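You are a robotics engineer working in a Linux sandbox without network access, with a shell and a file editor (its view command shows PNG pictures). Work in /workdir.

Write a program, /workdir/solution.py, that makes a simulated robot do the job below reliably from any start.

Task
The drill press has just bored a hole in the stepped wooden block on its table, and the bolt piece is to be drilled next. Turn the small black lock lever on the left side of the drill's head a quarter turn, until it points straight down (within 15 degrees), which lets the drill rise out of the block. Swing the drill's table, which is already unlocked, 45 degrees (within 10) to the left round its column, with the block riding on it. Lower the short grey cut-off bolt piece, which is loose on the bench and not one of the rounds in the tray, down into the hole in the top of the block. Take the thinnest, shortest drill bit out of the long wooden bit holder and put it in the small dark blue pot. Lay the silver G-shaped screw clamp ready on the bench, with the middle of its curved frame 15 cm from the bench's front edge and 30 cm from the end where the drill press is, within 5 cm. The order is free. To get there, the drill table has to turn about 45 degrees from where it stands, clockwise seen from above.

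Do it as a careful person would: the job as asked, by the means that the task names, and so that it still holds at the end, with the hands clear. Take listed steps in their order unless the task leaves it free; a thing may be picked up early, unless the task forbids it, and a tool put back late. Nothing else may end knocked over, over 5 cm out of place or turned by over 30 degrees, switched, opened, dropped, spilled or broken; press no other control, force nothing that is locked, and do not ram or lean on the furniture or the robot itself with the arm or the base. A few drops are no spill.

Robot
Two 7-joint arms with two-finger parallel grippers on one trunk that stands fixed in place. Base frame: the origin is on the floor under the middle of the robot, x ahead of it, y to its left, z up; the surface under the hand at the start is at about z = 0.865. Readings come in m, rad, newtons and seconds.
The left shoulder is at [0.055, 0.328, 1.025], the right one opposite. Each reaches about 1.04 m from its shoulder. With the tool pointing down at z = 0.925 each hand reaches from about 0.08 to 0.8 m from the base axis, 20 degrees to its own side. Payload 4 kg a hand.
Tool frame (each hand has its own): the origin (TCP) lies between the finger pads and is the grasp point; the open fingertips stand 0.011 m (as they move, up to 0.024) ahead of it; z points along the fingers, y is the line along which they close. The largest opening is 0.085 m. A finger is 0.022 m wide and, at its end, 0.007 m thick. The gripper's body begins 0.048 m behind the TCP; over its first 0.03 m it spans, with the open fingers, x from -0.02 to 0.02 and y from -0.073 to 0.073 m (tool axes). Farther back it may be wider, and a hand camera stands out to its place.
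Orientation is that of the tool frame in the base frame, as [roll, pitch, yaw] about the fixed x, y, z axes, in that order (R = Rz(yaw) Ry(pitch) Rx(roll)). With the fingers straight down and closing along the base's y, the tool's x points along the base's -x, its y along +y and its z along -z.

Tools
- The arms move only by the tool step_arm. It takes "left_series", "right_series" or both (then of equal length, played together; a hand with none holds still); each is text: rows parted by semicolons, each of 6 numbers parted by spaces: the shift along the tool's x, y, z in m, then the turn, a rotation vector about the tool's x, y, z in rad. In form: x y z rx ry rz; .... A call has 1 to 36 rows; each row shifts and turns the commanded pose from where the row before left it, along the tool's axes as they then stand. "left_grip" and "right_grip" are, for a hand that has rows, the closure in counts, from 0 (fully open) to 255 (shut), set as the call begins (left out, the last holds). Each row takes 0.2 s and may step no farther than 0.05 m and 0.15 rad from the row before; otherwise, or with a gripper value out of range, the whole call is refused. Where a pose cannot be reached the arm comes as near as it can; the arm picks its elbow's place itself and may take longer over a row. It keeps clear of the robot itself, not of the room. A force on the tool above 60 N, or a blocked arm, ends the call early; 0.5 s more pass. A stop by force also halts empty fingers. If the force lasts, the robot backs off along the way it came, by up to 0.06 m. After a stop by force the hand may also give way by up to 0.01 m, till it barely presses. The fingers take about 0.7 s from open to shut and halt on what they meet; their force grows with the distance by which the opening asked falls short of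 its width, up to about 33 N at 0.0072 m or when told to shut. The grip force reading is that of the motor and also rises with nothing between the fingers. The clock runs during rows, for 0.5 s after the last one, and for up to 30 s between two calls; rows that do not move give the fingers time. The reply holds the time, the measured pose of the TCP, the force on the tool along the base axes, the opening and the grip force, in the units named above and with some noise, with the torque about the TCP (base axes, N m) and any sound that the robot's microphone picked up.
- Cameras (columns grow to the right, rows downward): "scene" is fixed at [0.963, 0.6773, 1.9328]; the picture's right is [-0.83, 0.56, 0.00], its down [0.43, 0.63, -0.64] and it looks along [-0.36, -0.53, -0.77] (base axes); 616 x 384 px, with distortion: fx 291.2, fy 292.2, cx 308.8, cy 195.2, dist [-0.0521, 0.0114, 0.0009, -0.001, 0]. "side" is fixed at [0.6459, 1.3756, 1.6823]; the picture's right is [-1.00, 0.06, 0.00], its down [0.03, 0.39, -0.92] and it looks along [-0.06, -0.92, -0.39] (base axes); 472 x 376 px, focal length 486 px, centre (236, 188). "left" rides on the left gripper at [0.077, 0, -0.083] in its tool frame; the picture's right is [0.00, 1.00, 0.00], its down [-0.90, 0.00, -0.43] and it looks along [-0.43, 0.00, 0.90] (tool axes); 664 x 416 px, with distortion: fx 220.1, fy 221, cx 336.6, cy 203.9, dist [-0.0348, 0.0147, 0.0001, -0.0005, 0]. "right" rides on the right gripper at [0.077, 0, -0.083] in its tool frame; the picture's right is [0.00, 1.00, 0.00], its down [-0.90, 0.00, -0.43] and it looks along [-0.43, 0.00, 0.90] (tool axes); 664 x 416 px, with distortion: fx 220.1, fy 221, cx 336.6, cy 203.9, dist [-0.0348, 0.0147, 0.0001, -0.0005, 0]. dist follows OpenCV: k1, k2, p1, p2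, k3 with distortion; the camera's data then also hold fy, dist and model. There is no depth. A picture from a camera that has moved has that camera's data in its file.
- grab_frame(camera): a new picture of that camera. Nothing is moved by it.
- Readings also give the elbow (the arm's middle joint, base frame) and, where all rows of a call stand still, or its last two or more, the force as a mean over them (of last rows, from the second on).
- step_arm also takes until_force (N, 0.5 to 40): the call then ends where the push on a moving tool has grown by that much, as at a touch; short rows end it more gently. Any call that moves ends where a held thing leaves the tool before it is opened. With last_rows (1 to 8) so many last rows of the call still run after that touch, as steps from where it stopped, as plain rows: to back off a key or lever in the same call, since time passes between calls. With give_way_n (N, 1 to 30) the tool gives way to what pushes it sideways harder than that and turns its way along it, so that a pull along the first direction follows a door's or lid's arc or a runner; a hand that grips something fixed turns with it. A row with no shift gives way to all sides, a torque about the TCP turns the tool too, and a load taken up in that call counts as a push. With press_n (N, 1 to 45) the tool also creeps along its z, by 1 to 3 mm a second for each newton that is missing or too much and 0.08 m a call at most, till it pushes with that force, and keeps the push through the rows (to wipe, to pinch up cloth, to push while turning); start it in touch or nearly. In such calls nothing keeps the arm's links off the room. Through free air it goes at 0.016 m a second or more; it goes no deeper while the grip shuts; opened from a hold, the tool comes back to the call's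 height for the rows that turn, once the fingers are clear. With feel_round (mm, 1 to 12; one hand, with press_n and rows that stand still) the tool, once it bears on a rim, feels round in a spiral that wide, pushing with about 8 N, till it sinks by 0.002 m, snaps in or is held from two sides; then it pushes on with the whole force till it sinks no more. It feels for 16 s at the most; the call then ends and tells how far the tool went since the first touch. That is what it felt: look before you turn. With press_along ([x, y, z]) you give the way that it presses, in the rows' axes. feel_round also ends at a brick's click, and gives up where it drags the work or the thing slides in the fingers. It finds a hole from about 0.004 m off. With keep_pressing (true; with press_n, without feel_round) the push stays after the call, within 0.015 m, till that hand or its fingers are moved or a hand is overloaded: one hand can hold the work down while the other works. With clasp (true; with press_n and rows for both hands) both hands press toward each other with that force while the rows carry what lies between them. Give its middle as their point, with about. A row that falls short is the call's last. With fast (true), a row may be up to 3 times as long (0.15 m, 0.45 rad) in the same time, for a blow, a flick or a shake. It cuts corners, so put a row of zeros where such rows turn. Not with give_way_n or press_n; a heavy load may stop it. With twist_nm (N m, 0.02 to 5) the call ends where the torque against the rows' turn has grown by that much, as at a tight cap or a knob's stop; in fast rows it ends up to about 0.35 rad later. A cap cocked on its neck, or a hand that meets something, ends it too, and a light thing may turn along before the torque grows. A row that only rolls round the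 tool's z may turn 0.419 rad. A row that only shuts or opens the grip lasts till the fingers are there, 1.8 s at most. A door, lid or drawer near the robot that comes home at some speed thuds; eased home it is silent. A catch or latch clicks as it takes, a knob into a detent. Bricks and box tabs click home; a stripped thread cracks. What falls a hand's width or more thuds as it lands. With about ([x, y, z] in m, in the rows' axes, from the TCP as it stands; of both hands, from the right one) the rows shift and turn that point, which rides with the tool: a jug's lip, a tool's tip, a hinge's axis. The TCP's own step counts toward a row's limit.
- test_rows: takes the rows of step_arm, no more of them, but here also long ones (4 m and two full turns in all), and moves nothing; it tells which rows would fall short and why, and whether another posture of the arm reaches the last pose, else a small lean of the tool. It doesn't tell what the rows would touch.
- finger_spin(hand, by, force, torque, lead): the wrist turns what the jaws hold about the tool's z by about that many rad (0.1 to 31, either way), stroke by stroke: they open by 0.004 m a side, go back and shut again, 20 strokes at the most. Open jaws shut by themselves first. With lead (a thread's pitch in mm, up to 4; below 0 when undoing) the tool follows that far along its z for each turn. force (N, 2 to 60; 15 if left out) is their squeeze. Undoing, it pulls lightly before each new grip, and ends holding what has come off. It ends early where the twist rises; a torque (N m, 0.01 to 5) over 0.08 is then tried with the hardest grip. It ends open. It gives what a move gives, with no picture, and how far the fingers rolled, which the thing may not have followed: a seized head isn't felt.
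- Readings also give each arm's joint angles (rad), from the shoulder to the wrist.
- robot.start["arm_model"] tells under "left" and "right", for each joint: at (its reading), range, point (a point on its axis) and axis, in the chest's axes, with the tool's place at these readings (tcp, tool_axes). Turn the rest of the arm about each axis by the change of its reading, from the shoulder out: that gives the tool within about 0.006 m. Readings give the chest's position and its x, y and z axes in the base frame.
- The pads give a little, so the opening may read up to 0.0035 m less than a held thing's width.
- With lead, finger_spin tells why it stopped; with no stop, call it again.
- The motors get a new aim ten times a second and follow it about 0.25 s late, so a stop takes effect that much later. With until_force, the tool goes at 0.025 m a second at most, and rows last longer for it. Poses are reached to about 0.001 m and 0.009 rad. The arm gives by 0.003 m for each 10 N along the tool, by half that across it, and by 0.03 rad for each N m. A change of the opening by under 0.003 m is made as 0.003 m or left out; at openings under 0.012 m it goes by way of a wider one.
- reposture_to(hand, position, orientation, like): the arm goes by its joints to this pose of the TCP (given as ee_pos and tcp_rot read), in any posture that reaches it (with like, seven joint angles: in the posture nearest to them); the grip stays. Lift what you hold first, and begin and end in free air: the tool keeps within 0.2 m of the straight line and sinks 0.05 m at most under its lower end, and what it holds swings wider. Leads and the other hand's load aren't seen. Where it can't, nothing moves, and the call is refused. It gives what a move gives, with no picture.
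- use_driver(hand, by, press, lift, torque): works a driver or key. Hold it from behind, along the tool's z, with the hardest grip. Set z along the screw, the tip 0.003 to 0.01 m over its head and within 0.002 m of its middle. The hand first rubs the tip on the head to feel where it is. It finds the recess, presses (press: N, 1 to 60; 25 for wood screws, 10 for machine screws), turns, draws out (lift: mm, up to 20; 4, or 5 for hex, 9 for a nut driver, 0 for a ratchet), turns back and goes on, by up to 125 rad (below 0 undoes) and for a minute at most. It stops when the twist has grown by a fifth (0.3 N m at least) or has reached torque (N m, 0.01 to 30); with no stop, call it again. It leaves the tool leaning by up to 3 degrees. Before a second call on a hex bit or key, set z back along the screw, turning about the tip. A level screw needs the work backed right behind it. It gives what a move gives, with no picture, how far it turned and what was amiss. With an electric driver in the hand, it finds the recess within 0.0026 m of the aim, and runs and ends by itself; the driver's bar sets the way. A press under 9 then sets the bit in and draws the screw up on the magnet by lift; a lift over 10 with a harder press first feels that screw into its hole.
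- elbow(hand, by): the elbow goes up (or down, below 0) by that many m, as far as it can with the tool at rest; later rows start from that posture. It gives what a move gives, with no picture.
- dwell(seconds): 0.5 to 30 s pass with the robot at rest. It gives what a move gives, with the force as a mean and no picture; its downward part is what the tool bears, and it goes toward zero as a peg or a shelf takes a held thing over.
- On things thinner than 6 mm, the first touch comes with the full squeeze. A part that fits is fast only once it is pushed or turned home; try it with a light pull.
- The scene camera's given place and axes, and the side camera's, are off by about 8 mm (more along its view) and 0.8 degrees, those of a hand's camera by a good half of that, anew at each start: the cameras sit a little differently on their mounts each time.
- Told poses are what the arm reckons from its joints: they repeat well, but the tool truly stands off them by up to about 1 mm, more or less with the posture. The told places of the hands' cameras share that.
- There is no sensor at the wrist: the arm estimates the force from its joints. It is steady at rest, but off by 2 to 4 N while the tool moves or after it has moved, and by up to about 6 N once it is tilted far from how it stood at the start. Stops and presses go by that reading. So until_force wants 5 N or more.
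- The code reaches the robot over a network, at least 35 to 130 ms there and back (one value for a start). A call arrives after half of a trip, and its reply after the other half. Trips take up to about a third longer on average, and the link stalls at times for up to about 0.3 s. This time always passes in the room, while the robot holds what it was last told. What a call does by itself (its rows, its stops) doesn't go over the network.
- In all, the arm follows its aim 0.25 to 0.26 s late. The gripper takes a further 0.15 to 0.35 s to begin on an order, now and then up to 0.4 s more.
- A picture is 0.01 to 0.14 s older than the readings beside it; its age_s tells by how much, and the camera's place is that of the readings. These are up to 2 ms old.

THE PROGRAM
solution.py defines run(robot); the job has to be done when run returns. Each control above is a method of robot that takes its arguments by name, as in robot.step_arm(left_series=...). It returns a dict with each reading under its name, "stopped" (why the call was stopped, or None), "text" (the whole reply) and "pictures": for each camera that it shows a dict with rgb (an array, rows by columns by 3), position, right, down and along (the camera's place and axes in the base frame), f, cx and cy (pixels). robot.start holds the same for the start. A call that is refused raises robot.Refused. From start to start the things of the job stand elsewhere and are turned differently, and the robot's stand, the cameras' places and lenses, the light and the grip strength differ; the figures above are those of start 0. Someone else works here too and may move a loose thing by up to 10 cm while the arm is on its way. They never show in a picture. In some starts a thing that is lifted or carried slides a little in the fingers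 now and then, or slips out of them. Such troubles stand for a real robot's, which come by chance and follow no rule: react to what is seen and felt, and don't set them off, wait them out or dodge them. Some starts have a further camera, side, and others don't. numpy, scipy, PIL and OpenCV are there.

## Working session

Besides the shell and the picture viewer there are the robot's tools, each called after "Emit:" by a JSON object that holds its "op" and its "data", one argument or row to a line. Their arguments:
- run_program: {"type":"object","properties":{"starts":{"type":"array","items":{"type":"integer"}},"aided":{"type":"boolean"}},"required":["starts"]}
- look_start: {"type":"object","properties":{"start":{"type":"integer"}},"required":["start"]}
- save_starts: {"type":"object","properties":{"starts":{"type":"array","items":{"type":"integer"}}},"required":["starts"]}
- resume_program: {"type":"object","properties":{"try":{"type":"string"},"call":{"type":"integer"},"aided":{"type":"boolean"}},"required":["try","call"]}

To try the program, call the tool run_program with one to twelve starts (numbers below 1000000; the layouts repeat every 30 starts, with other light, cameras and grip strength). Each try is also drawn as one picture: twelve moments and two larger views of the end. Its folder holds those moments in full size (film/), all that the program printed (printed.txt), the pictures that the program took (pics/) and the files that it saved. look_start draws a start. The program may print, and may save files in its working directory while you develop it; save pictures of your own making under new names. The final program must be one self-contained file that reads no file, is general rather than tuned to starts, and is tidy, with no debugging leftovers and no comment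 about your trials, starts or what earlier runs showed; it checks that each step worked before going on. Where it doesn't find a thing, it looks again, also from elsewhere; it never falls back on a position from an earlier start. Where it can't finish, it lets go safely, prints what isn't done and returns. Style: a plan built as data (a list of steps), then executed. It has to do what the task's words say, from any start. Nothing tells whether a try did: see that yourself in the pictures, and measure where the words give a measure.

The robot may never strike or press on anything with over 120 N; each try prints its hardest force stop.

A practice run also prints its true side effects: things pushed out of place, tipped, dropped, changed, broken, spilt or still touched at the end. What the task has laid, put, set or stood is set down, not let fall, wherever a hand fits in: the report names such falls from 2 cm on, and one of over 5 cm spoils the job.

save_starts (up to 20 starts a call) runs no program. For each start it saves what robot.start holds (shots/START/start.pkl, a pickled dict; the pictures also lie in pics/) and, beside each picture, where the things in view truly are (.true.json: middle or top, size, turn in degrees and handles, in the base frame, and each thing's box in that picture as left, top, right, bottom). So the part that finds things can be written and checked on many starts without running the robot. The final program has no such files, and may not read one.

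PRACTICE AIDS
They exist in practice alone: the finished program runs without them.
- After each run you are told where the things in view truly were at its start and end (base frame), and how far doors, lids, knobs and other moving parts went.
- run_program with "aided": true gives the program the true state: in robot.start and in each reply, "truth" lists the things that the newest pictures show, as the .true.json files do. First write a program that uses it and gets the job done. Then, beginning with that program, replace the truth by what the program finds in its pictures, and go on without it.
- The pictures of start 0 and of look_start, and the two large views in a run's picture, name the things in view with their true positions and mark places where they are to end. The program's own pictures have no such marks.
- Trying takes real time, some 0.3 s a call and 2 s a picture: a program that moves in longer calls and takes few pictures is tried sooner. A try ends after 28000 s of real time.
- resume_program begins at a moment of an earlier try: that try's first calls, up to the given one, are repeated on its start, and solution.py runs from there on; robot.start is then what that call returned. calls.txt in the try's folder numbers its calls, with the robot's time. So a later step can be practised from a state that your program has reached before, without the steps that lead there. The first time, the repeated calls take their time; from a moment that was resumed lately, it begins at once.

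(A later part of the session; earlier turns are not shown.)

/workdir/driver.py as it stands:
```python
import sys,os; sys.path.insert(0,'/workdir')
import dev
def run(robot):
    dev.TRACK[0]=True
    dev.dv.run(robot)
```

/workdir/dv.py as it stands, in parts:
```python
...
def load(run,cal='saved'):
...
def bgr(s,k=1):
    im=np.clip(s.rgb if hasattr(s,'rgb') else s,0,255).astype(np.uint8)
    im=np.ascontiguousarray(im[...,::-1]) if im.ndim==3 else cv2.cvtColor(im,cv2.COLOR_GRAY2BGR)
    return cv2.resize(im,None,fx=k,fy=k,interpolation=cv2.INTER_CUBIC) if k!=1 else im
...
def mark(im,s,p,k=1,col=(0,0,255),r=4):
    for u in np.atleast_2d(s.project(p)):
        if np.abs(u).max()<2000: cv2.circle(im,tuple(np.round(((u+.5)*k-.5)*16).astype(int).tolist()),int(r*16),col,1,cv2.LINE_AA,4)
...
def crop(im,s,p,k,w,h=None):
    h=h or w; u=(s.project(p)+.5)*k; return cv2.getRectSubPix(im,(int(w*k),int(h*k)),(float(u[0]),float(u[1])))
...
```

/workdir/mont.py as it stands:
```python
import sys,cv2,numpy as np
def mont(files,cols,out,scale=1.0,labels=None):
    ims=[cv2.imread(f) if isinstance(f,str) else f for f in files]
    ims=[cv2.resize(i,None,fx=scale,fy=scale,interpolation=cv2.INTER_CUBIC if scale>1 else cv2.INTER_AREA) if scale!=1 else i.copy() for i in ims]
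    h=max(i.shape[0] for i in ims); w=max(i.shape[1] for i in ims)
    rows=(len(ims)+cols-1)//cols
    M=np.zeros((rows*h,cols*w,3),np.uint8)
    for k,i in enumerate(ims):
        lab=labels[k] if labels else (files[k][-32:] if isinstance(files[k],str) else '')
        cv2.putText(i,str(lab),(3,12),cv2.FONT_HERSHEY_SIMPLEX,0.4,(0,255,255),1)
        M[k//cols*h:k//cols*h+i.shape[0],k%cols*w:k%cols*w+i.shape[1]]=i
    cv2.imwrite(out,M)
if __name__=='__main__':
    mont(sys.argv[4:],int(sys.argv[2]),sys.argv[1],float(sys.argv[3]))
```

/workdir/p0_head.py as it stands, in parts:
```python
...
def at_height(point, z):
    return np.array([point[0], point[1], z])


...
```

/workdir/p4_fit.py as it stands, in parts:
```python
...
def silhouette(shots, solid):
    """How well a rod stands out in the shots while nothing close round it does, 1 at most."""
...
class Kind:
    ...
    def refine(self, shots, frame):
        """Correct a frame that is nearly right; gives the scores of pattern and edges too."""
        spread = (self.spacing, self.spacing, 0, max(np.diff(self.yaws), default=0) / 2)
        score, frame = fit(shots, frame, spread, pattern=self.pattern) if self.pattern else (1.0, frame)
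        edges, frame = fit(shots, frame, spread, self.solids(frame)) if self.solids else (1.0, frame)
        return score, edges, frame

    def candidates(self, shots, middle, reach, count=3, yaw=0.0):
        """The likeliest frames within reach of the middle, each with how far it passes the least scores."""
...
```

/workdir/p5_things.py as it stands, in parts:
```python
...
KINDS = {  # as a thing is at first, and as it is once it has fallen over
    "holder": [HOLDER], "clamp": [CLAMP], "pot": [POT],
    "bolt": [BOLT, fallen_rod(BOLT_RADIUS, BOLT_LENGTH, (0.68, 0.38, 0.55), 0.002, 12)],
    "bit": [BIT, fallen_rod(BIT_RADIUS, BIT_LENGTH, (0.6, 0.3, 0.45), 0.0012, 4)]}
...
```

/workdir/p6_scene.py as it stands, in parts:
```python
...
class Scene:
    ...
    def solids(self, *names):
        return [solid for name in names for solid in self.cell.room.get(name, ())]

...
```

```bash
cd /workdir && cp solution.py old/fallback_018.py; export OMP_NUM_THREADS=1; (python fake.py 9 2 4 6 8 10 12 14 16 18 20 22 24 26 28 > /tmp/a.txt 2>&1 &  python fake.py 1 3 5 7 11 13 15 17 19 21 23 25 27 29 0 > /tmp/b.txt 2>&1; wait); cat /tmp/a.txt /tmp/b.txt | cut -c1-230
```

```text
9  undone [] t 262 cpu 26 calls 136 swings 3 ['bolt(right,50)', 'bolt(left,50)', 'bit(left,42)', 'clamp(left,90)'] foot 0.007 az 1 p 28 q4 0.61
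2  undone [] t 281 cpu 30 calls 147 swings 9 ['bolt(right,50)', 'bolt(right,50)', 'bit(left,42)', 'clamp(left,90)'] foot 0.008 az -20 p 38 q4 0.58
4  undone [] t 301 cpu 33 calls 156 swings 5 ['boltNone', 'bolt(right,50)', 'bolt(right,50)', 'bolt(right,50)', 'bolt(right,50)', 'bit(left,42)', 'clamp(right,90)'] foot 0.012 az -14 p 21 q4 0.56
6  undone [] t 270 cpu 28 calls 141 swings 7 ['bolt(left,50)', 'bolt(left,50)', 'bit(left,42)', 'clamp(left,90)'] foot 0.007 az 2 p 29 q4 0.51
8  undone [] t 265 cpu 26 calls 137 swings 5 ['bolt(left,50)', 'bolt(left,50)', 'bit(left,42)', 'clamp(left,90)'] foot 0.007 az -67 p 42 q4 0.77
10  undone [] t 257 cpu 26 calls 137 swings 4 ['bolt(left,50)', 'bolt(left,50)', 'bit(left,42)', 'clamp(left,90)'] foot 0.007 az 1 p 25 q4 0.61
12  undone [] t 270 cpu 25 calls 141 swings 7 ['bolt(right,50)', 'bolt(right,50)', 'bit(left,42)', 'clamp(left,90)'] foot 0.007 az -58 p 42 q4 1.62
14  undone [] t 268 cpu 26 calls 140 swings 6 ['bolt(right,50)', 'bolt(right,50)', 'bit(left,42)', 'clamp(left,90)'] foot 0.007 az -59 p 42 q4 1.00
16  undone [] t 265 cpu 24 calls 138 swings 8 ['bolt(right,50)', 'bolt(left,50)', 'bit(left,42)', 'clamp(left,90)'] foot 0.007 az -31 p 42 q4 1.77
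18  undone [] t 256 cpu 21 calls 136 swings 5 ['bolt(right,50)', 'bolt(right,50)', 'bit(left,30)', 'clamp(left,90)'] foot 0.007 az 25 p 30 q4 1.36
20  undone [] t 281 cpu 27 calls 144 swings 10 ['bolt(right,50)', 'bolt(right,50)', 'bit(left,42)', 'clamp(left,90)'] foot 0.007 az -51 p 42 q4 0.79
22  undone [] t 273 cpu 24 calls 143 swings 10 ['bolt(right,40)', 'bolt(right,50)', 'bit(left,42)', 'clamp(left,90)'] foot 0.007 az -51 p 42 q4 0.76
24  undone [] t 269 cpu 23 calls 139 swings 6 ['bolt(right,50)', 'bolt(left,50)', 'bit(left,42)', 'clamp(left,90)'] foot 0.007 az -39 p 42 q4 1.24
26  undone [] t 268 cpu 26 calls 140 swings 6 ['bolt(right,50)', 'bolt(right,50)', 'bit(left,42)', 'clamp(right,90)'] foot 0.034 az 1 p 36 q4 0.35
28  undone [] t 260 cpu 27 calls 139 swings 5 ['bolt(right,50)', 'bolt(right,50)', 'bit(left,42)', 'clamp(left,90)'] foot 0.007 az -56 p 42 q4 1.08
1  undone [] t 275 cpu 31 calls 140 swings 6 ['bolt(right,50)', 'bolt(right,50)', 'bit(left,42)', 'clamp(right,90)'] foot 0.007 az -29 p 42 q4 0.67
3  undone [] t 257 cpu 30 calls 137 swings 4 ['bolt(right,50)', 'bolt(right,50)', 'bit(left,30)', 'clamp(left,90)'] foot 0.007 az -6 p 22 q4 0.59
5  undone [] t 264 cpu 25 calls 137 swings 5 ['bolt(right,50)', 'bolt(right,50)', 'bit(left,42)', 'clamp(left,90)'] foot 0.007 az -27 p 42 q4 1.10
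7  undone [] t 257 cpu 28 calls 137 swings 3 ['bolt(left,50)', 'bolt(right,50)', 'bit(left,42)', 'clamp(left,90)'] foot 0.012 az -19 p 34 q4 0.53
11  undone [] t 285 cpu 25 calls 139 swings 6 ['bolt(right,50)', 'bolt(right,50)', 'bit(left,42)', 'clamp(left,90)'] foot 0.007 az -45 p 42 q4 0.82
13  undone [] t 270 cpu 29 calls 140 swings 5 ['bolt(right,50)', 'bolt(right,50)', 'bit(left,42)', 'clamp(left,90)'] foot 0.007 az -69 p 40 q4 0.64
15  undone [] t 294 cpu 26 calls 152 swings 7 ['bolt(left,50)', 'bolt(left,50)', 'bit(left,42)', 'clamp(left,90)'] foot 0.007 az -16 p 28 q4 0.60
17  undone [] t 278 cpu 27 calls 138 swings 3 ['bolt(right,50)', 'bolt(right,50)', 'bit(left,42)', 'clamp(right,90)'] foot 0.007 az -51 p 42 q4 1.11
19  undone [] t 291 cpu 29 calls 154 swings 8 ['boltNone', 'bolt(left,50)', 'bolt(left,50)', 'bolt(right,50)', 'bolt(left,50)', 'bit(left,42)', 'clamp(left,90)'] foot 0.007 az -54 p 42 q4 1.28
21  undone [] t 283 cpu 29 calls 144 swings 9 ['bolt(right,50)', 'bolt(right,50)', 'bit(left,42)', 'clamp(right,90)'] foot 0.007 az -53 p 42 q4 0.69
23  undone [] t 266 cpu 23 calls 140 swings 5 ['bolt(right,50)', 'bolt(right,50)', 'bit(left,30)', 'clamp(right,90)'] foot 0.034 az 2 p 35 q4 0.36
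25  undone [] t 274 cpu 23 calls 138 swings 3 ['bolt(right,50)', 'bolt(right,50)', 'bit(left,42)', 'clamp(left,90)'] foot 0.010 az -29 p 20 q4 0.52
27  undone [] t 263 cpu 21 calls 136 swings 5 ['bolt(right,50)', 'bolt(right,50)', 'bit(left,42)', 'clamp(right,90)'] foot 0.007 az -62 p 42 q4 0.83
29  undone [] t 273 cpu 24 calls 138 swings 3 ['bolt(right,50)', 'bolt(right,50)', 'bit(left,30)', 'clamp(left,75)'] foot 0.007 az -27 p 26 q4 0.59
0  undone [] t 291 cpu 31 calls 155 swings 4 ['boltNone', 'bolt(left,50)', 'bolt(left,50)', 'bolt(right,50)', 'bolt(left,50)', 'bit(left,42)', 'clamp(left,90)'] foot 0.007 az -41 p 42 q4 1.03
```

```bash
cd /workdir && cat p1_arm.py
```

```text
# ---------------------------------------------------------------- arms

FULL_OPENING = 0.085
CAMERA_PLACE = np.array([0.077, 0.0, -0.083])
CAMERA_TILT = 25.5
HAND_BALLS = np.array([  # x, y, z in tool axes, radius
    [0, 0, -0.080, 0.034], [0, 0, -0.112, 0.041], [0, 0, -0.150, 0.044], [0, 0, -0.195, 0.048],
    [0, 0, -0.250, 0.060], [0.086, 0.006, -0.098, 0.022], [0.086, -0.006, -0.098, 0.022],
    [0.062, 0.026, -0.152, 0.028], [0.062, -0.026, -0.152, 0.028],
    [-0.036, 0.010, -0.097, 0.021], [-0.036, -0.010, -0.097, 0.021],
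    [-0.036, 0.010, -0.117, 0.021], [-0.036, -0.010, -0.117, 0.021]])
FINGER_BALLS, LINK_BALLS = 6, 10
DETOURS = ((0, 0, 0), (0.08, 0.02, 0), (0.18, 0.05, 0), (0, 0.12, 0), (0.08, 0.24, 0), (0, 0, 0.1))  # up, home, back


def fingertip_reach(opening):
    """How far the fingertips stand ahead of the TCP."""
    return 0.024 - 0.013 * (opening / FULL_OPENING) ** 2


def hand_balls(opening):
    """Balls that cover the hand, those of the fingers first."""
    half, tip = opening / 2, fingertip_reach(opening)
    finger = np.array([[0, half + 0.003, tip - 0.010, 0.011], [0, half + 0.005, tip - 0.028, 0.012],
                       [0, half + 0.016, tip - 0.050, 0.019], [0, 0.044 + 0.25 * half, -0.064, 0.022]])
    both = np.stack([finger, finger * [1, -1, 1, 1]], 1).reshape(-1, 4)
    return np.vstack([both, HAND_BALLS])


class Chain:
    """Kinematics of one arm, for many postures at a time."""

    def __init__(self, start, hand):
        model = start["arm_model"][hand]
        origin, axes = np.array(start["chest position"]), np.array(start["chest axes"])
        self.at = np.array(model["at"])
        self.low, self.high = np.array(model["range"]).T
        self.points = origin + np.array(model["point"] + [model["tcp"]]) @ axes
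        self.axes = unit(np.array(model["axis"]) @ axes)
        self.tool = Rotation.from_matrix((np.array(model["tool_axes"]) @ axes).T).as_matrix()
        self.cross = np.array([np.cross(axis, -np.eye(3)) for axis in self.axes])
        lengths = norm(np.diff(self.points, axis=0))
        self.arm_length, self.hand_length = lengths[1:5].sum(), lengths[5:].sum()

    def slack(self, place, axes):
        """How much farther the wrist could be from the shoulder than it is in this pose."""
        return self.arm_length - norm(place - self.hand_length * axes[..., 2] - self.points[1])

    def forward(self, q):
        """Points on the joints' axes and the TCP, the joints' axes, and the tool's axes."""
        change = np.atleast_2d(q) - self.at
        rotation = np.tile(np.eye(3), (len(change), 1, 1))
        points, axes = [np.tile(self.points[0], (len(change), 1))], []
        for i, cross in enumerate(self.cross):
            angle = change[:, i, None, None]
            axes.append(rotation @ self.axes[i])
            rotation = rotation @ (np.eye(3) + np.sin(angle) * cross + (1 - np.cos(angle)) * (cross @ cross))
            points.append(points[-1] + rotation @ (self.points[i + 1] - self.points[i]))
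        return np.stack(points, 1), np.stack(axes, 1), rotation @ self.tool

    def solve(self, place, axes, q, rounds):
        """Least-norm inverse kinematics from the postures q; also gives what is left to go."""
        for done in range(rounds + 1):
            points, joint_axes, tool = self.forward(q)
            swing = Rotation.from_matrix(axes @ np.swapaxes(tool, 1, 2)).as_rotvec()
            error = np.hstack([place - points[:, 7], 0.3 * swing])
            if done == rounds:
                return q, norm(error)
            rates = np.concatenate([np.cross(joint_axes, points[:, 7:] - points[:, :7]), 0.3 * joint_axes], 2)
            damping = (2e-5 + 0.1 * norm(error) ** 2)[:, None, None] * np.eye(6)
            step = rates @ np.linalg.solve(np.swapaxes(rates, 1, 2) @ rates + damping, error[..., None])
            q = np.clip(q + step[..., 0], self.low + 0.04, self.high - 0.04)

    def follow(self, q, place, axes, steps):
        """Postures along straight tool paths from q to these poses, and whether they get there."""
        points, _, tool = self.forward(q)
        swing = turn_between(tool, axes)
        path, reached = [], np.ones(len(q), bool)
        for part in np.linspace(0, 1, steps + 1)[1:]:
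            q, left = self.solve(points[:, 7] + part * (place - points[:, 7]), tool @ turn(part * swing), q, 4)
            reached &= (left < 0.001) & (np.delete(np.minimum(q - self.low, self.high - q), 3, 1).min(1) > 0.06)
            path.append(q)
        return np.stack(path, 1), reached

    def balls(self, q, opening):
        """Centres and radii of balls that cover the hand and the moving links."""
        points, axes, tool = self.forward(q)
        hand = hand_balls(opening)
        shoulder, elbow, wrist = points[:, 1], points[:, 3], points[:, 5]
        links = [(wrist + side * 0.025 * axes[:, 5], 0.058) for side in (-1, 1)]
        links += [(wrist + part * (elbow - wrist), 0.065) for part in (0.25, 0.5, 0.75)]
        links += [(elbow + side * 0.025 * axes[:, 3], 0.07) for side in (-1, 1)]
        links += [(elbow + part * (shoulder - elbow), 0.07) for part in (0.2, 0.4, 0.6)]
        centres = points[:, 7:] + hand[:, :3] @ np.swapaxes(tool, 1, 2)
        return (np.concatenate([centres, np.stack([c for c, _ in links], 1)], 1),
                np.r_[hand[:, 3], [r for _, r in links]])


@dataclass
class Way:
    """One way to do a move: a first pose, further poses joined by straight lines, and a cost."""
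    poses: list
    cost: float = 0.0
    note: object = None


@dataclass(eq=False)
class Hold:
    """How a thing sits in the fingers. Its foot and the balls that cover it are given in the tool's axes.

    The thing stands as it should when the hand has this pitch. Each of the grasps that give this
    hold is the foot's place and the hand's azimuth in the thing's own frame, the hand's tilt, and a cost.
    """
    name: str
    width: float
    foot: np.ndarray
    pitch: float
    balls: np.ndarray
    grasps: list
    cost: float = 0.0
    foot_is_free: bool = True

    def pose(self, point, azimuth, tilt=0.0):
        """The tool's pose that has the thing's foot at this point."""
        axes = aim(azimuth, self.pitch + tilt)
        return point - axes @ self.foot, axes


@dataclass
class Limits:
    """The fingers' opening along a way, what they and their load may touch, what they hold, the least gap,
    the poses that the arm should be able to go on to, and whether the other arm is out of the way by then."""
    opening: float = None
    touch: tuple = ()
    hold: Hold = None
    margin: float = 0.004
    onward: tuple = ()
    alone: bool = False


class Arm:
    """One arm: plans postures that keep clear of the room's solids, and carries them out."""

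    def __init__(self, cell, hand):
        self.cell, self.hand = cell, hand
        self.chain = Chain(cell.robot.start, hand)
        self.side = 1.0 if hand == "left" else -1.0
        self.shoulder = self.chain.points[1]
        self.hold = None
        self.random = np.random.default_rng(0)
        self.mount = Mount()

    def read(self, name):
        return np.array(self.cell.reading[f"{self.hand}_{name}"], float)

    q = property(lambda self: self.read("joint angles"))
    place = property(lambda self: self.read("ee_pos"))
    axes = property(lambda self: Rotation.from_euler("xyz", self.read("tcp_rot")).as_matrix())
    opening = property(lambda self: float(self.read("grip_width")))
    other = property(lambda self: self.cell.arms[HANDS[self.hand == "left"]])
    foot = property(lambda self: self.place + self.axes @ self.hold.foot)
    has_slipped = property(lambda self: self.hold is not None and self.opening < self.hold.width / 2)

    def clearance(self, q, limits=Limits()):
        """Least gap between the arm in these postures and the room or the other arm."""
        shape, q = q.shape[:-1], q.reshape(-1, 7)
        hold = limits.hold or self.hold
        load = hold.balls if hold else np.zeros((0, 4))
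        centres, radii = self.chain.balls(q, self.opening if limits.opening is None else limits.opening)
        points, _, tool = self.chain.forward(q)
        centres = np.concatenate([points[:, 7:] + load[:, :3] @ np.swapaxes(tool, 1, 2), centres], 1)
        radii = np.r_[load[:, 3], radii]
        parts = {name: slice(len(load) + FINGER_BALLS, None) for name in limits.touch}
        parts.update({"tools": slice(-LINK_BALLS, None), self.hand: slice(2 - LINK_BALLS)})
        gap = np.full(len(q), 0.1)
        for name, solids in self.cell.room.items():
            part = parts.get(name, slice(None))
            for solid in solids:
                gap = np.minimum(gap, (solid.distance(centres[:, part]) - radii[part]).min(1))
        for centre, radius in () if limits.alone else self.other.body():
            gap = np.minimum(gap, (norm(centres - centre) - radii).min(1) - radius - 0.02)
        return gap.reshape(shape)

    def body(self):
        centres, radii = self.chain.balls(self.q, self.opening)
        return list(zip(centres[0], radii))

    def strain(self, path):
        """Cost of paths for nearing the joints' ends, a straight wrist or a twisted arm."""
        room = np.minimum(path - self.chain.low, self.chain.high - path)
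        room[..., 3] = np.minimum(3 * (path[..., 3] - self.chain.low[3]), 2 * (self.chain.high[3] - path[..., 3]))
        cost = 4 * np.maximum(0.4 - room, 0).sum(-1) + np.maximum(0.25 - np.abs(path[..., 5]), 0)
        cost += 0.08 * (path[..., [0, 2, 4, 6]] ** 2).sum(-1)
        return cost.max(1) + 0.3 * np.abs(np.diff(path, axis=1, prepend=path[:, :1])).max((1, 2))

    def seeds(self, places):
        """Random elbow-up postures that face these places."""
        q = np.array([0, 0.5, 0, 1.6, 0, 0.4, 0]) + self.random.normal(size=(len(places), 7)) * [
            0.4, 0.3, 0.7, 0.2, 0.9, 0.8, 1.0]
        q[:, 0] += np.radians(bearing(places - self.shoulder)) * self.chain.axes[0, 2]
        return np.clip(q, self.chain.low + 0.1, self.chain.high - 0.1)

    def trace(self, q, courses):
        """Postures along straight lines from each of q through its own list of poses, and whether they get there."""
        path, good = np.broadcast_to(q, (len(courses), 7))[:, None], np.ones(len(courses), bool)
        for poses in zip(*courses):
            places, axes = map(np.array, zip(*poses))
            points, _, tool = self.chain.forward(path[:, -1])
            swings = norm(turn_between(tool, axes))
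            length = max(norm(places - points[:, 7]).max() / 0.025, swings.max() / 0.12)
            leg, reached = self.chain.follow(path[:, -1], places, axes, int(min(length, 22)) + 1)
            path, good = np.concatenate([path, leg], 1), good & reached & (swings < 2.7)
        return path, good

    def price(self, q, ways, limits):
        """What it costs to go each way from its own first posture; infinite where it can't be done."""
        path, good = self.trace(q, [way.poses[1:] for way in ways])
        gap = np.full(len(ways), -1.0)
        if good.any():
            gap[good] = self.clearance(path[good], limits).min(1)
        cost = self.strain(path) + 60 * np.maximum(0.025 - gap, 0) + [way.cost for way in ways]
        good = gap > limits.margin
        if limits.onward and good.any():
            ahead, gets_there = self.trace(path[good, -1], [limits.onward] * good.sum())
            cost[good] += np.where(gets_there, 0.3 * self.strain(ahead), 4)
        return np.where(good, cost, np.inf)

    def rate(self, ways, limits):
        """For each way that this arm can go, in whatever posture, its cost, itself and its first posture."""
        tries = int(np.clip(400 // len(ways), 6, 40))
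        places, axes = (np.repeat(part, tries, 0) for part in zip(*(way.poses[0] for way in ways)))
        q = self.seeds(places)
        q[::tries] = self.q
        q, left = self.chain.solve(places, axes, q, 25)
        which, q = np.flatnonzero(left < 0.001) // tries, q[left < 0.001]
        if not len(q):
            return []
        cost = self.price(q, [ways[k] for k in which], limits) + 0.25 * np.abs(q - self.q).max(1)
        best = {}
        for i in np.argsort(cost)[:np.isfinite(cost).sum()]:
            best.setdefault(which[i], (float(cost[i]), ways[which[i]], q[i]))
        return list(best.values())

    def rank(self, ways, limits):
        """The few best ways, rated."""
        ways = [way for way in ways if all(self.chain.slack(*pose) > 0 for pose in way.poses)]
        ways, best = sorted(ways, key=lambda way: way.cost), []
        for first in range(0, len(ways), 50):
            if best and best[0][0] < ways[first].cost + 0.6:
                break
            best = sorted(best + self.rate(ways[first:first + 50], limits), key=lambda rated: rated[0])[:6]
        return best

    def detours(self, pose):
        """The pose itself, then poses above it, nearer to the shoulder and back along the fingers."""
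        place, axes = pose
        home = unit(at_height(self.shoulder - place, 0))
        return [(place + up * UP + back * home - out * axes[:, 2], axes) for up, back, out in DETOURS]

    def keeps_clear(self, path, margin):
        """Whether paths keep this gap, or near their ends as much of it as they can; also gives their gaps."""
        gap = self.clearance(path)
        tcp = self.chain.forward(path.reshape(-1, 7))[0][:, 7].reshape(len(path), -1, 3)
        ramps = [gap[:, [end]] + 0.2 * norm(tcp - tcp[:, [end]]) - 0.003 for end in (0, -1)]
        return (gap >= np.minimum(margin, np.minimum(*ramps))).all(1), gap

    def trip(self, ways, limits, detours):
        """The cheapest clear course of straight lines from here into one of the ways: its cost, poses and way."""
        trips = [([leave, enter, way.poses[0]], way) for way in ways for leave, enter in
                 product(self.detours((self.place, self.axes))[:detours], self.detours(way.poses[0])[:detours])]
        lead, good = self.trace(self.q, [course for course, _ in trips])
        trips, lead = [trip for trip, reached in zip(trips, good) if reached], lead[good]
        if not trips:
            return np.inf, None, None
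        clear, gap = self.keeps_clear(lead, 0.012)
        length = [norm(np.diff([self.place] + [place for place, _ in course], axis=0)).sum() for course, _ in trips]
        cost = self.price(lead[:, -1], [way for _, way in trips], limits) + 0.3 * self.strain(lead)
        cost += np.array(length) + 40 * np.maximum(np.minimum(gap[:, [0, -1]].min(1), 0.04) - gap.min(1), 0)
        cost[~clear] = np.inf
        return cost.min(), *trips[cost.argmin()]

    def swing_is_clear(self, first, second):
        """Whether the joints can run straight from one posture to another."""
        parts = np.linspace(0, 1, int(np.abs(second - first).max() / 0.05) + 3)[:, None]
        path = first + parts * (second - first)
        tcp = self.chain.forward(path)[0][:, 7]
        return (norm(tcp - tcp[0] - parts * (tcp[-1] - tcp[0])).max() < 0.16
                and tcp[:, 2].min() > min(tcp[0, 2], tcp[-1, 2]) - 0.035 and self.keeps_clear(path[None], 0.07)[0][0])

    def route(self, goal):
        """Postures that lead from here to the goal by clear swings of the joints, or none."""
        here = self.q
        if self.swing_is_clear(here, goal):
            return [goal]
        parts = self.random.uniform(size=(1200, 1))
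        spread = self.random.normal(size=(1200, 7)) * self.random.uniform(0.1, 0.7, (1200, 1))
        stops = np.clip(here + parts * (goal - here) + spread, self.chain.low + 0.2, self.chain.high - 0.2)
        nodes = np.vstack([here, goal, stops[self.clearance(stops) > 0.085][:100]])
        lengths = norm(nodes[:, None] - nodes) + 0.8
        checked = set()
        for _ in range(400):
            before = dijkstra(lengths, indices=1, return_predecessors=True)[1]
            if before[0] < 0:
                break
            chain = [0]
            while chain[-1] != 1:
                chain.append(before[chain[-1]])
            for a, b in zip(chain, chain[1:]):
                if (a, b) not in checked and not self.swing_is_clear(nodes[a], nodes[b]):
                    lengths[a, b] = lengths[b, a] = 0
                    break
                checked.add((a, b))
            else:
                return list(nodes[chain[1:]])
        return []

    def swing(self, posture):
        """Go to a posture by the joints; False if the robot refuses."""
        points, _, tool = self.chain.forward(posture)
        try:
            reply = self.cell.call("reposture_to", hand=self.hand, position=points[0, 7].tolist(), like=posture.tolist(),
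                                   orientation=Rotation.from_matrix(tool[0]).as_euler("xyz").tolist())
        except self.cell.robot.Refused:
            return False
        if reply["stopped"]:
            raise Trouble(f"the {self.hand} arm was stopped: {reply['stopped']}")
        return True

    def reposture(self, ways, limits):
        """Draw back into free air, and there swing the joints to a posture that suits one of the ways."""
        exits = self.detours((self.place, self.axes))
        path, good = self.trace(self.q, [[pose] for pose in exits])
        clear, gap = self.keeps_clear(path, 0.012)
        self.glide(exits[np.where(good & clear, gap[:, -1], -1).argmax()], contact=True)
        entries = [Way([pose, *way.poses], way.cost) for way in ways for pose in self.detours(way.poses[0])[1:]]
        postures = [(cost - 30 * self.clearance(q[None])[0], q) for cost, _, q in self.rank(entries, limits)]
        for _, posture in sorted(postures, key=lambda pair: pair[0])[:3]:
            stops = self.route(posture)
            if stops and all(self.swing(stop) for stop in stops):
                return

    def reach(self, ways, limits):
        """Go to the first pose of the best of these ways that can be got to, and give that way."""
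        for leeway in (6.0 if self.hold else 2.5, 6.0, 30.0, 30.0):
            ranked = self.rank(ways, limits)
            if not ranked:
                continue
            best = [way for _, way, _ in ranked]
            for detours, extra in ((1, 1.2), (len(DETOURS), leeway)):
                cost, course, way = self.trip(best, limits, detours)
                if cost < ranked[0][0] + extra:
                    with suppress(NoWay):
                        for pose in course:
                            if pose is course[-1] or norm(pose[0] - self.place) > 0.004:
                                self.glide(pose)
                        return way
                    break
            else:
                self.reposture(best, limits)
        raise NoWay(f"the {self.hand} arm finds no clear way")

    def step(self, rows, opening=None, **options):
        options[f"{self.hand}_series"] = ";".join(" ".join(f"{v:.5f}" for v in row) for row in rows)
        if opening is not None:
            options[f"{self.hand}_grip"] = int(round(255 * np.clip(1 - opening / FULL_OPENING, 0, 1)))
        return self.cell.call("step_arm", **options)

    def glide(self, *poses, pace=0.035, contact=False, **options):
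        """Move the tool in straight lines through the poses, by at most pace in a row; True if nothing stopped it.

        Unless contact is expected, falling short of the last pose is trouble.
        """
        place, axes, rows = self.place, self.axes, []
        for goal, goal_axes in poses:
            swing = turn_between(axes, goal_axes)
            count = int(max(norm(goal - place) / pace, norm(swing) / min(0.13, 5 * pace))) + 1
            rows += [np.r_[(goal - place) @ axes @ turn(swing * k / count), swing] / count for k in range(count)]
            place, axes = goal, goal_axes
        for first in range(0, len(rows), 36):
            stopped = self.step(rows[first:first + 36], **options)["stopped"]
            if stopped:
                break
        if self.hold and "left the tool" in (stopped or ""):
            return self.glide(poses[-1], pace=pace, contact=contact, **options)
        if not contact and (norm(self.place - place) > 0.012 or norm(turn_between(self.axes, axes)) > 0.08):
            raise Trouble(f"the {self.hand} arm was stopped: {stopped}") if stopped else NoWay("a pose is out of reach")
        return not stopped

    def shift(self, by, **options):
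        return self.glide((self.place + by, self.axes), contact=True, **options)

    def feel(self, pose, force, pace=0.004):
        """Move slowly to a pose, or till something is touched; gives how far the tool still is from it."""
        self.glide(pose, pace=pace, contact=True, until_force=force)
        return norm(self.place - pose[0])

    def grip(self, opening):
        """Set the fingers' opening, and give the opening that they come to."""
        if abs(self.opening - opening) > 0.002 or not opening:
            self.step([np.zeros(6)], opening)
        return self.opening

    def look(self):
        """A new picture from this hand's camera."""
        self.cell.call("dwell", seconds=0.5)
        picture = self.cell.call("grab_frame", camera=self.hand)["pictures"][self.hand]
        shot = Shot(picture, self.mount, (self.place, self.axes), self.opening, self.other.body())
        self.mount.add(shot)
        return shot

    def observe(self, ways):
        self.reach(ways, VIEWING)
        if not self.hold:
            self.grip(FULL_OPENING)
        return self.look()


VIEWING = Limits(FULL_OPENING, margin=0.02)


def vantages(target, distance, azimuth, pitch, leeway=1.0):
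    """Ways to get a hand's camera to see the target from about this distance, along about this direction."""
    ways = []
    for scale, aside, steeper in product((1, 0.85, 1.2, 1.45), (0, -15, 15, -35, 35, -60, 60), (0, -12, 12, 25)):
        sight = azimuth + leeway * aside, pitch + leeway * steeper
        axes = aim(sight[0], sight[1] - CAMERA_TILT + 6)
        camera = target - scale * distance * aim(*sight)[:, 2]
        ways.append(Way([(camera - axes @ CAMERA_PLACE, axes)], 4 * abs(scale - 1) + abs(aside) / 30 + abs(steeper) / 14))
    return ways
```

```bash
cd /workdir && cp driver.py solution.py
```

```text
(no output)
```

Emit:
{"op": "run_program", "data": {
  "starts": [39],
  "aided": true
}}

```text
start 39: the program ran to its end; ended at 1500 s after 774 calls; force stops 0; side effects: none; picture: runs/019_start39/film.png
truly, at the start (base frame, m): quill lock lever middle [0.61, -0.203, 1.272], turned to 90.0 degrees (shut 0.0, open 90.0); drill table middle [0.676, -0.247, 0.978], turned to 0.0 degrees (shut 0.0, open 60.0); cut-off bolt piece middle [0.283, -0.041, 0.878], turned -143.0 degrees; holding block bore top [0.652, -0.261, 1.009], turned -90.0 degrees; 3 mm drill bit middle [0.91, 0.486, 0.903], turned 30.0 degrees; dip pot middle [1.022, 0.116, 0.89], turned 74.0 degrees; rusty screw clamp middle [0.552, 0.195, 0.877], turned -90.0 degrees; workbench top [0.65, 0.59, 0.865], turned -90.0 degrees; start button middle [0.589, -0.247, 1.289], slid to -0.0 (shut 0.0, open 0.004); chuck sleeve middle [0.652, -0.261, 1.155], turned to 0.0 degrees (shut -290.0, open 700.0); speed dial middle [0.582, -0.267, 1.319], turned to -0.0 degrees (shut 0.0, open 220.0); 9.5 mm drill bit middle [0.652, -0.261, 1.089], turned -90.0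 degrees; chuck collar middle [0.652, -0.261, 1.179], turned to -0.0 degrees (shut 0.0, open 360.0); vice screw middle [0.57, 0.419, 0.908], turned to -0.0 degrees (shut -4200.0, open 3540.0); quill middle [0.652, -0.261, 1.256], slid to -0.0 (shut -0.036, open 0.014); split holding block middle [0.652, -0.255, 1.01], turned -90.0 degrees
truly, at the end (base frame, m): quill lock lever middle [0.635, -0.201, 1.247], turned to -0.0 degrees (shut 0.0, open 90.0); drill table middle [0.708, -0.174, 0.978], turned to 45.0 degrees (shut 0.0, open 60.0); cut-off bolt piece middle [0.466, -0.074, 0.87], turned -82.0 degrees; holding block bore top [0.682, -0.166, 1.009], turned -135.0 degrees; dip pot middle [1.022, 0.116, 0.89], turned 74.0 degrees; rusty screw clamp middle [0.34, -0.031, 0.877], turned -93.0 degrees; workbench top [0.65, 0.59, 0.865], turned -90.0 degrees; vice jaw middle [0.57, 0.51, 0.897], slid to -0.0 (shut -0.035, open 0.03); drill vice middle [0.57, 0.497, 0.893], turned -90.0 degrees; vice screw middle [0.57, 0.419, 0.908], turned to -0.0 degrees (shut -4200.0, open 3540.0)
truly, parts that move: quill lock lever turns from 0 (shut) to 90 (open) degrees: 90 at the start, -0 to 90 on the way, -0 at the end; drill table turns from 0 (shut) to 60 (open) degrees: 0 at the start, -0.2 to 45.1 on the way, 45 at the end; start button slides from 0 (shut) to 4 (open) mm: -0 at the start, -0 to -0 on the way, -0 at the end; chuck sleeve turns from -290 (shut) to 700 (open) degrees: 0 at the start, 0 to 0 on the way, 0 at the end; speed dial turns from 0 (shut) to 220 (open) degrees: -0 at the start, -0 to -0 on the way, -0 at the end; chuck collar turns from 0 (shut) to 360 (open) degrees: -0 at the start, -0 to -0 on the way, -0 at the end; vice screw turns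 from -4200 (shut) to 3540 (open) degrees: -0 at the start, -0 to -0 on the way, -0 at the end; quill slides from -36 (shut) to 14 (open) mm: -0 at the start, -36 to -0 on the way, -36 at the end
lower the bolt into the hole: the bolt slipped out of the fingers
have the bolt within reach: neither arm finds a clear way to the bolt
have the bolt within reach: neither arm finds a clear way to the bolt
lower the bolt into the hole: the bolt is no longer where it was seen
lower the bolt into the hole: the bolt is no longer where it was seen
have the bolt within reach: the bolt is no longer where it was seen
have the bolt within reach: the bolt is no longer where it was seen
lower the bolt into the hole: the bolt is no longer where it was seen
have the bolt within reach: neither arm finds a clear way to the bolt
have the bolt within reach: the bolt is no longer where it was seen
have the bolt within reach: neither arm finds a clear way to the bolt
have the bolt within reach: neither arm finds a clear way to the bolt
lower the bolt into the hole: the bolt is no longer where it was seen
lower the bolt into the hole: neither arm finds a clear way to the bolt
lower the bolt into the hole: neither arm finds a clear way to the bolt
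put the bit in the pot: the bit is no longer where it was seen
put the bit in the pot: the bit is no longer where it was seen
put the bit in the pot: the bit is no longer where it was seen
put the bit in the pot: the bit is no longer where it was seen
put the bit in the pot: the bit is no longer where it was seen
lay the clamp ready: the clamp did not come between the fingers
Not done: have the bolt within reach; lower the bolt into the hole; put the bit in the pot.
```

```bash
cd /workdir; L=runs/019_start39/log.txt; wc -l $L; grep -n "=====\|TROUBLE\|CRASH\|FAILED\|MOVED\|REFUSED\|best_hold" $L | cut -c1-170 | head -70
```

```text
1267 runs/019_start39/log.txt
1:[0 0s] ===== find the bench
4:[4 2s] ===== find the things
60:[41 63s] ===== turn the lock lever down
104:[71 137s] ===== have the bolt within reach
121:[82 158s]   best_hold bolt ('right', 50) cpu1.5
124:[82 158s] ===== swing the table
131:[88 184s]   MOVED block [ 0.652 -0.261  1.009] -> [ 0.672 -0.179  1.009] tilt None yaw -128.0
133:[89 186s]   MOVED block [ 0.672 -0.179  1.009] -> [ 0.681 -0.167  1.009] tilt None yaw -135.0
155:[101 206s] ===== lower the bolt into the hole
156:[101 206s]   best_hold bolt ('left', 50) cpu0.7
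181:[114 229s] TROUBLE the bolt slipped out of the fingers
185:[116 231s] ===== have the bolt within reach
203:[127 253s]   best_hold bolt None cpu0.8
206:[127 253s]   best_hold bolt None cpu0.8
215:[134 290s]   MOVED block [ 0.681 -0.167  1.009] -> [ 0.651 -0.244  1.009] tilt None yaw -97.0
217:[135 292s]   MOVED block [ 0.651 -0.244  1.009] -> [ 0.651 -0.26   1.009] tilt None yaw -90.0
237:[146 303s]   best_hold bolt None cpu0.7
238:[146 303s] TROUBLE neither arm finds a clear way to the bolt
239:[146 303s] ===== have the bolt within reach
253:[154 313s]   best_hold bolt None cpu0.6
256:[154 313s]   best_hold bolt None cpu0.6
262:[159 339s]   MOVED block [ 0.651 -0.26   1.009] -> [ 0.672 -0.179  1.009] tilt None yaw -128.0
264:[160 341s]   MOVED block [ 0.672 -0.179  1.009] -> [ 0.682 -0.166  1.009] tilt None yaw -135.0
284:[171 353s]   best_hold bolt None cpu0.6
285:[171 353s] TROUBLE neither arm finds a clear way to the bolt
286:[171 353s] ===== have the bolt within reach
307:[184 377s]   best_hold bolt ('right', 7) cpu0.6
310:[184 377s] ===== lower the bolt into the hole
311:[184 377s]   best_hold bolt ('right', 7) cpu0.6
324:[192 403s]   recheck FAILED cpu0.1
325:[192 403s] TROUBLE the bolt is no longer where it was seen
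326:[192 403s] ===== have the bolt within reach
342:[202 425s]   best_hold bolt ('left', 7) cpu0.7
345:[202 425s] ===== lower the bolt into the hole
346:[202 425s]   best_hold bolt ('left', 7) cpu0.7
361:[211 453s]   recheck FAILED cpu0.1
362:[211 453s] TROUBLE the bolt is no longer where it was seen
363:[211 453s] ===== have the bolt within reach
388:[228 481s]   best_hold bolt None cpu0.4
391:[228 481s]   best_hold bolt ('left', 150) cpu0.9
392:[228 481s]   best_hold bolt ('left', 150) cpu0.9
405:[236 502s]   recheck FAILED cpu0.1
406:[236 502s] TROUBLE the bolt is no longer where it was seen
407:[236 502s] ===== have the bolt within reach
447:[262 538s]   best_hold bolt None cpu0.6
450:[262 538s]   best_hold bolt ('left', 150) cpu0.8
451:[262 538s]   best_hold bolt ('left', 150) cpu0.8
460:[267 552s]   recheck FAILED cpu0.1
461:[267 552s] TROUBLE the bolt is no longer where it was seen
462:[267 552s] ===== have the bolt within reach
479:[277 568s]   best_hold bolt ('left', 7) cpu0.7
482:[277 568s] ===== lower the bolt into the hole
483:[277 568s]   best_hold bolt ('left', 7) cpu0.8
497:[285 596s]   recheck FAILED cpu0.1
498:[285 596s] TROUBLE the bolt is no longer where it was seen
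499:[285 596s] ===== have the bolt within reach
524:[302 620s]   best_hold bolt None cpu0.3
527:[302 620s]   best_hold bolt None cpu0.3
533:[307 645s]   MOVED block [ 0.682 -0.166  1.009] -> [ 0.651 -0.244  1.009] tilt None yaw -97.0
535:[308 647s]   MOVED block [ 0.651 -0.244  1.009] -> [ 0.651 -0.261  1.009] tilt None yaw -90.0
555:[319 659s]   best_hold bolt None cpu0.4
556:[319 659s] TROUBLE neither arm finds a clear way to the bolt
557:[319 659s] ===== have the bolt within reach
581:[335 682s]   best_hold bolt None cpu0.8
584:[335 682s]   best_hold bolt None cpu0.8
594:[343 719s]   MOVED block [ 0.651 -0.261  1.009] -> [ 0.672 -0.179  1.009] tilt None yaw -128.0
596:[344 721s]   MOVED block [ 0.672 -0.179  1.009] -> [ 0.682 -0.166  1.009] tilt None yaw -135.0
618:[356 740s]   best_hold bolt ('left', 136) cpu1.0
628:[362 752s]   recheck FAILED cpu0.1
629:[362 752s] TROUBLE the bolt is no longer where it was seen
```

```bash
cd /workdir && L=runs/019_start39/log.txt; sed -n '156,206p;307,325p' $L | cut -c1-210
```

```text
[101 206s]   best_hold bolt ('left', 50) cpu0.7
[102 210s] step l [ 0.6518 -0.1146  1.0822] F [-2.8  1.3  0.9] w 0.0320 f0 {'left_grip': 160}  
[103 214s] step l [0.2961 0.0064 0.959 ] F [ 0.6  2.2 -1. ] w 0.0320 f0   
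[104 214s] step l [0.2978 0.0069 0.9581] F [ 0.4  2.6 -1. ] w 0.0320 f0   
[104 214s]   reach l 30 ways az -108 p 50 cost 0.0 q [-0.5  1.  -1.7  2.1  0.8  0.7  0.5] cpu0.4
[106 216s] look insert_bolt/pick/is_still_there
[106 216s]   fit 1.00 d=[-0.2  1.9  0. ] 0.0 cpu0.1
[106 216s]   fit 0.58 d=[ 0.1 -0.8  0. ] 0.0 cpu0.0
[106 216s]   likeness 0.93 cpu0.0
[106 216s]   recheck ok cpu0.1
[106 216s]   note bolt [ 0.2816 -0.041   0.865 ] 0.0  err [-1.4 -0. ] true [ 0.283 -0.041  0.878] yaw -143.0 tilt 0 cpu0.0
[107 221s] step l [ 0.2843 -0.0346  0.9058] F [-0.4  2.3  0.3] w 0.0320 f0 {'until_force': 9}  
[109 222s] look insert_bolt/pick/is_still_there
[109 222s]   fit 0.95 d=[0.6 0.3 0. ] 0.0 cpu0.1
[109 222s]   fit 0.53 d=[-2.2 -1.6  0. ] 0.0 cpu0.0
[109 222s]   likeness 0.85 cpu0.0
[109 222s]   recheck ok cpu0.1
[109 222s]   note bolt [ 0.28   -0.0423  0.865 ] 0.0  err [-3.  -1.3] true [ 0.283 -0.041  0.878] yaw -143.0 tilt 0 cpu0.0
[110 224s] step l [ 0.2843 -0.0347  0.9059] F [-0.4  2.6  0.4] w 0.0092 f38 {'left_grip': 255}  
[111 226s]   HELD bolt [-13.   0.  25.] vs foot [ 1.  2. 13.] tilt 0 yaw -143.0 w 0.0092 T 
[111 226s] step l [ 0.2851 -0.0349  0.9516] F [-0.2  1.  -1. ] w 0.0092 f38   
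[112 226s]   HELD bolt [-13.   0.  25.] vs foot [ 1.  2. 13.] tilt 0 yaw -143.0 w 0.0092 T 
[113 229s]   HELD bolt [-110.   19.  113.] vs foot [ -19.   20. -116.] tilt 90 yaw -82.0 w 0.0000 T 
[113 229s] step l [ 0.4861 -0.086   1.0269] F [-3.3  4.3  0.9] w 0.0000 f30  stopped in row 7 (left hand): the held thing left the tool; the commanded pose is now the measured one {'heard': 'thud', 'stopped in 
[114 229s]   HELD bolt [-110.   19.  113.] vs foot [ -19.   20. -116.] tilt 90 yaw -82.0 w 0.0000 T 
[114 229s] TROUBLE the bolt slipped out of the fingers
[114 229s]   note bolt [ 0.4855 -0.0943  0.865 ] 0.0 FALLEN err [ 19.5 -20.3] true [ 0.466 -0.074  0.87 ] yaw -82.0 tilt 90 cpu0.0
[115 230s] step l [ 0.4858 -0.0863  1.0273] F [-2.6  5.   0.4] w 0.0228 f0 {'left_grip': 185}  
[116 231s] step l [ 0.4862 -0.0856  1.0726] F [-2.   3.5 -0.6] w 0.0228 f0   
[116 231s] ===== have the bolt within reach
[117 237s] step l [0.4559 0.717  1.1723] F [ 1.6  0.8 -0.5] w 0.0228 f0   
[118 238s] step l [0.4537 0.7167 1.1753] F [ 1.   1.5 -0.3] w 0.0228 f0   
[118 238s]   reach l 24 ways az 50 p 70 cost 0.0 q [-1.4  0.5 -1.2  1.1  0.7  1.5 -0.5] cpu0.1
[119 244s] step r [ 0.4203 -0.1756  1.0221] F [ 0.5 -1.  -1.2] w 0.0000 f29   
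[120 244s] step r [ 0.4195 -0.1747  1.0223] F [ 0.9 -1.4 -1.3] w 0.0000 f28   
[120 244s]   reach r 112 ways az 51 p 48 cost 0.0 q [ 2.2 -1.2  0.9  2.3 -1.9 -1.2  2.4] cpu1.2
[121 247s] step r [ 0.419  -0.1742  1.0223] F [ 0.8 -1.2 -0.7] w 0.0852 f0 {'right_grip': 0}  
[123 248s] look free_bolt/see_bolt/seek/views_of
[124 251s] step r [ 0.3829 -0.1064  1.0226] F [ 0.7  1.2 -0.6] w 0.0852 f0   
[125 252s] step r [ 0.3822 -0.1068  1.0219] F [ 0.5  0.9 -0.6] w 0.0852 f0   
[125 252s]   reach r 112 ways az 7 p 48 cost 0.0 q [ 2.2 -0.2  1.1  2.3 -2.  -0.8  1.4] cpu0.1
[127 253s] look free_bolt/see_bolt/seek/views_of
[127 253s]   sightings bolt n=2 -0.02@[ 0.464 -0.08   0.865]F -0.21@[ 0.454 -0.078  0.865] -0.61@[ 0.488 -0.111  0.865]F cpu0.5
[127 253s]   sightings bolt n=2 0.08@[ 0.669 -0.209  0.896]F 0.04@[0.541 0.047 0.865]F 0.01@[ 0.674 -0.087  0.987]F cpu3.4
[127 253s]   note bolt [ 0.6687 -0.2091  0.896 ] 174.2 FALLEN err [ 202.7 -135.1] true [ 0.466 -0.074  0.87 ] yaw -82.0 tilt 90 cpu0.0
[127 253s]   note block [ 0.6815 -0.1674  1.033 ] -44.5  err [ 0.5 -0.4] true [ 0.681 -0.167  1.009] yaw -135.0 tilt None cpu0.0
[127 253s]   note table [ 0.7806 -0.2506  0.865 ] -45.2  err [-0.4 -0.6] now 44.8 cpu0.0
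[127 253s]   best_hold bolt None cpu0.8
[127 253s]   note block [ 0.6815 -0.1674  1.033 ] -44.5  err [ 0.5 -0.4] true [ 0.681 -0.167  1.009] yaw -135.0 tilt None cpu0.0
[127 253s]   note table [ 0.7806 -0.2506  0.865 ] -45.2  err [-0.4 -0.6] now 44.8 cpu0.0
[127 253s]   best_hold bolt None cpu0.8
[184 377s]   best_hold bolt ('right', 7) cpu0.6
[184 377s]   note block [ 0.682  -0.1661  1.033 ] -44.8  err [ 0.  -0.1] true [ 0.682 -0.166  1.009] yaw -135.0 tilt None cpu0.0
[184 377s]   note table [ 0.7806 -0.2506  0.865 ] -45.2  err [-0.4 -0.6] now 45.1 cpu0.0
[184 377s] ===== lower the bolt into the hole
[184 377s]   best_hold bolt ('right', 7) cpu0.6
[185 386s] step r [ 0.5125 -0.2665  1.1435] F [ 0.3 -0.4 -0.1] w 0.0316 f0 {'right_grip': 160}  
[186 388s] step r [ 0.3934 -0.2833  1.1431] F [-0.1  0.5 -1.3] w 0.0316 f0   
[187 393s] repo r [0.5374 0.1093 1.3765] F [ 0.6 -0.5  0.5] w 0.0316 f0   
[188 399s] repo r [ 0.4438 -0.1653  1.1614] F [-0.6  2.  -1.7] w 0.0316 f0   
[188 399s]   reposture REPOSTURE right cpu0.5
[189 401s] step r [ 0.6652 -0.0717  1.0807] F [-0.5 -0.1 -1.1] w 0.0316 f0   
[190 402s] step r [ 0.6644 -0.0707  1.0825] F [ 0.3  0.5 -0.4] w 0.0316 f0   
[190 402s]   reach r 10 ways az 155 p 97 cost 1.8 q [ 0.4  1.  -0.   0.2  0.1  1.9  2.3] cpu0.9
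[192 403s] look insert_bolt/pick/is_still_there
[192 403s]   fit 0.61 d=[1.  7.5 0. ] -26.9 cpu0.0
[192 403s]   fit 0.42 d=[ 2.3 -0.9  0. ] 19.8 cpu0.0
[192 403s]   likeness 0.48 cpu0.0
[192 403s]   recheck FAILED cpu0.1
[192 403s] TROUBLE the bolt is no longer where it was seen
```

```bash
cd /workdir && cat > t28.py <<'EOF'
from dv import *
S=load('019_start39'); by={int(s.tag.split()[0]):s for s in S}
print(list(by))
p=np.array([0.466,-0.074,0.87]); ims=[]
for n in (123,127):
    s=by[n]; im=bgr(s); mark(im,s,[0.6687,-0.2091,0.896],1,(0,0,255),14); mark(im,s,[0.541,0.047,0.865],1,(255,0,255),14); mark(im,s,[0.674,-0.087,0.987],1,(255,0,0),14); ims.append(im)
top=np.hstack(ims)
cs=[]
for n in (123,127):
    s=by[n]; cs+=[crop(bgr(s,4),s,p,4,83,70),crop(bgr(s.odd*255,4),s,p,4,83,70)]
cv2.imwrite('v/a.png',np.vstack([top,np.hstack(cs)]))
k=KINDS['bolt'][1]; sh=[by[123],by[127]]
for a,f in k.candidates(sh,at_height(p,0.865),0.02,2):
    pp,e,f=k.refine(sh,f); print(a,f.origin,f.yaw,pp,e,silhouette(sh,*k.solids(f)))
EOF
python t28.py
```

```text
[2, 4, 15, 19, 23, 27, 33, 37, 41, 47, 51, 67, 71, 78, 82, 97, 101, 106, 109, 123, 127, 142, 146, 150, 154, 167, 171, 180, 184, 192, 198, 202, 211, 216, 220, 224, 228, 236, 241, 245, 249, 253, 257, 262, 267, 273, 277, 285, 290, 294, 298, 302, 315, 319, 323, 327, 331, 335, 352, 356, 362, 367, 371, 384, 388, 392, 396, 409, 413, 423, 427, 435, 441, 445, 449, 453, 459, 463, 467, 471, 476, 479, 494, 501, 505, 509, 513, 517, 521, 526, 530, 534, 538, 542, 546, 550, 554, 558, 562, 566, 570, 574, 580, 584, 591, 599, 603, 611, 615, 622, 628, 633, 640, 644, 651, 658, 662, 670, 674, 681, 687, 691, 698, 702, 709, 715, 719, 724, 727, 733, 737, 743, 746, 768, 772]
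-0.02100986427370355 [ 0.4647 -0.0798  0.865 ] 6.482249572323609 0.9972855436738719 0.5368220011267995 0.478440066831209
```

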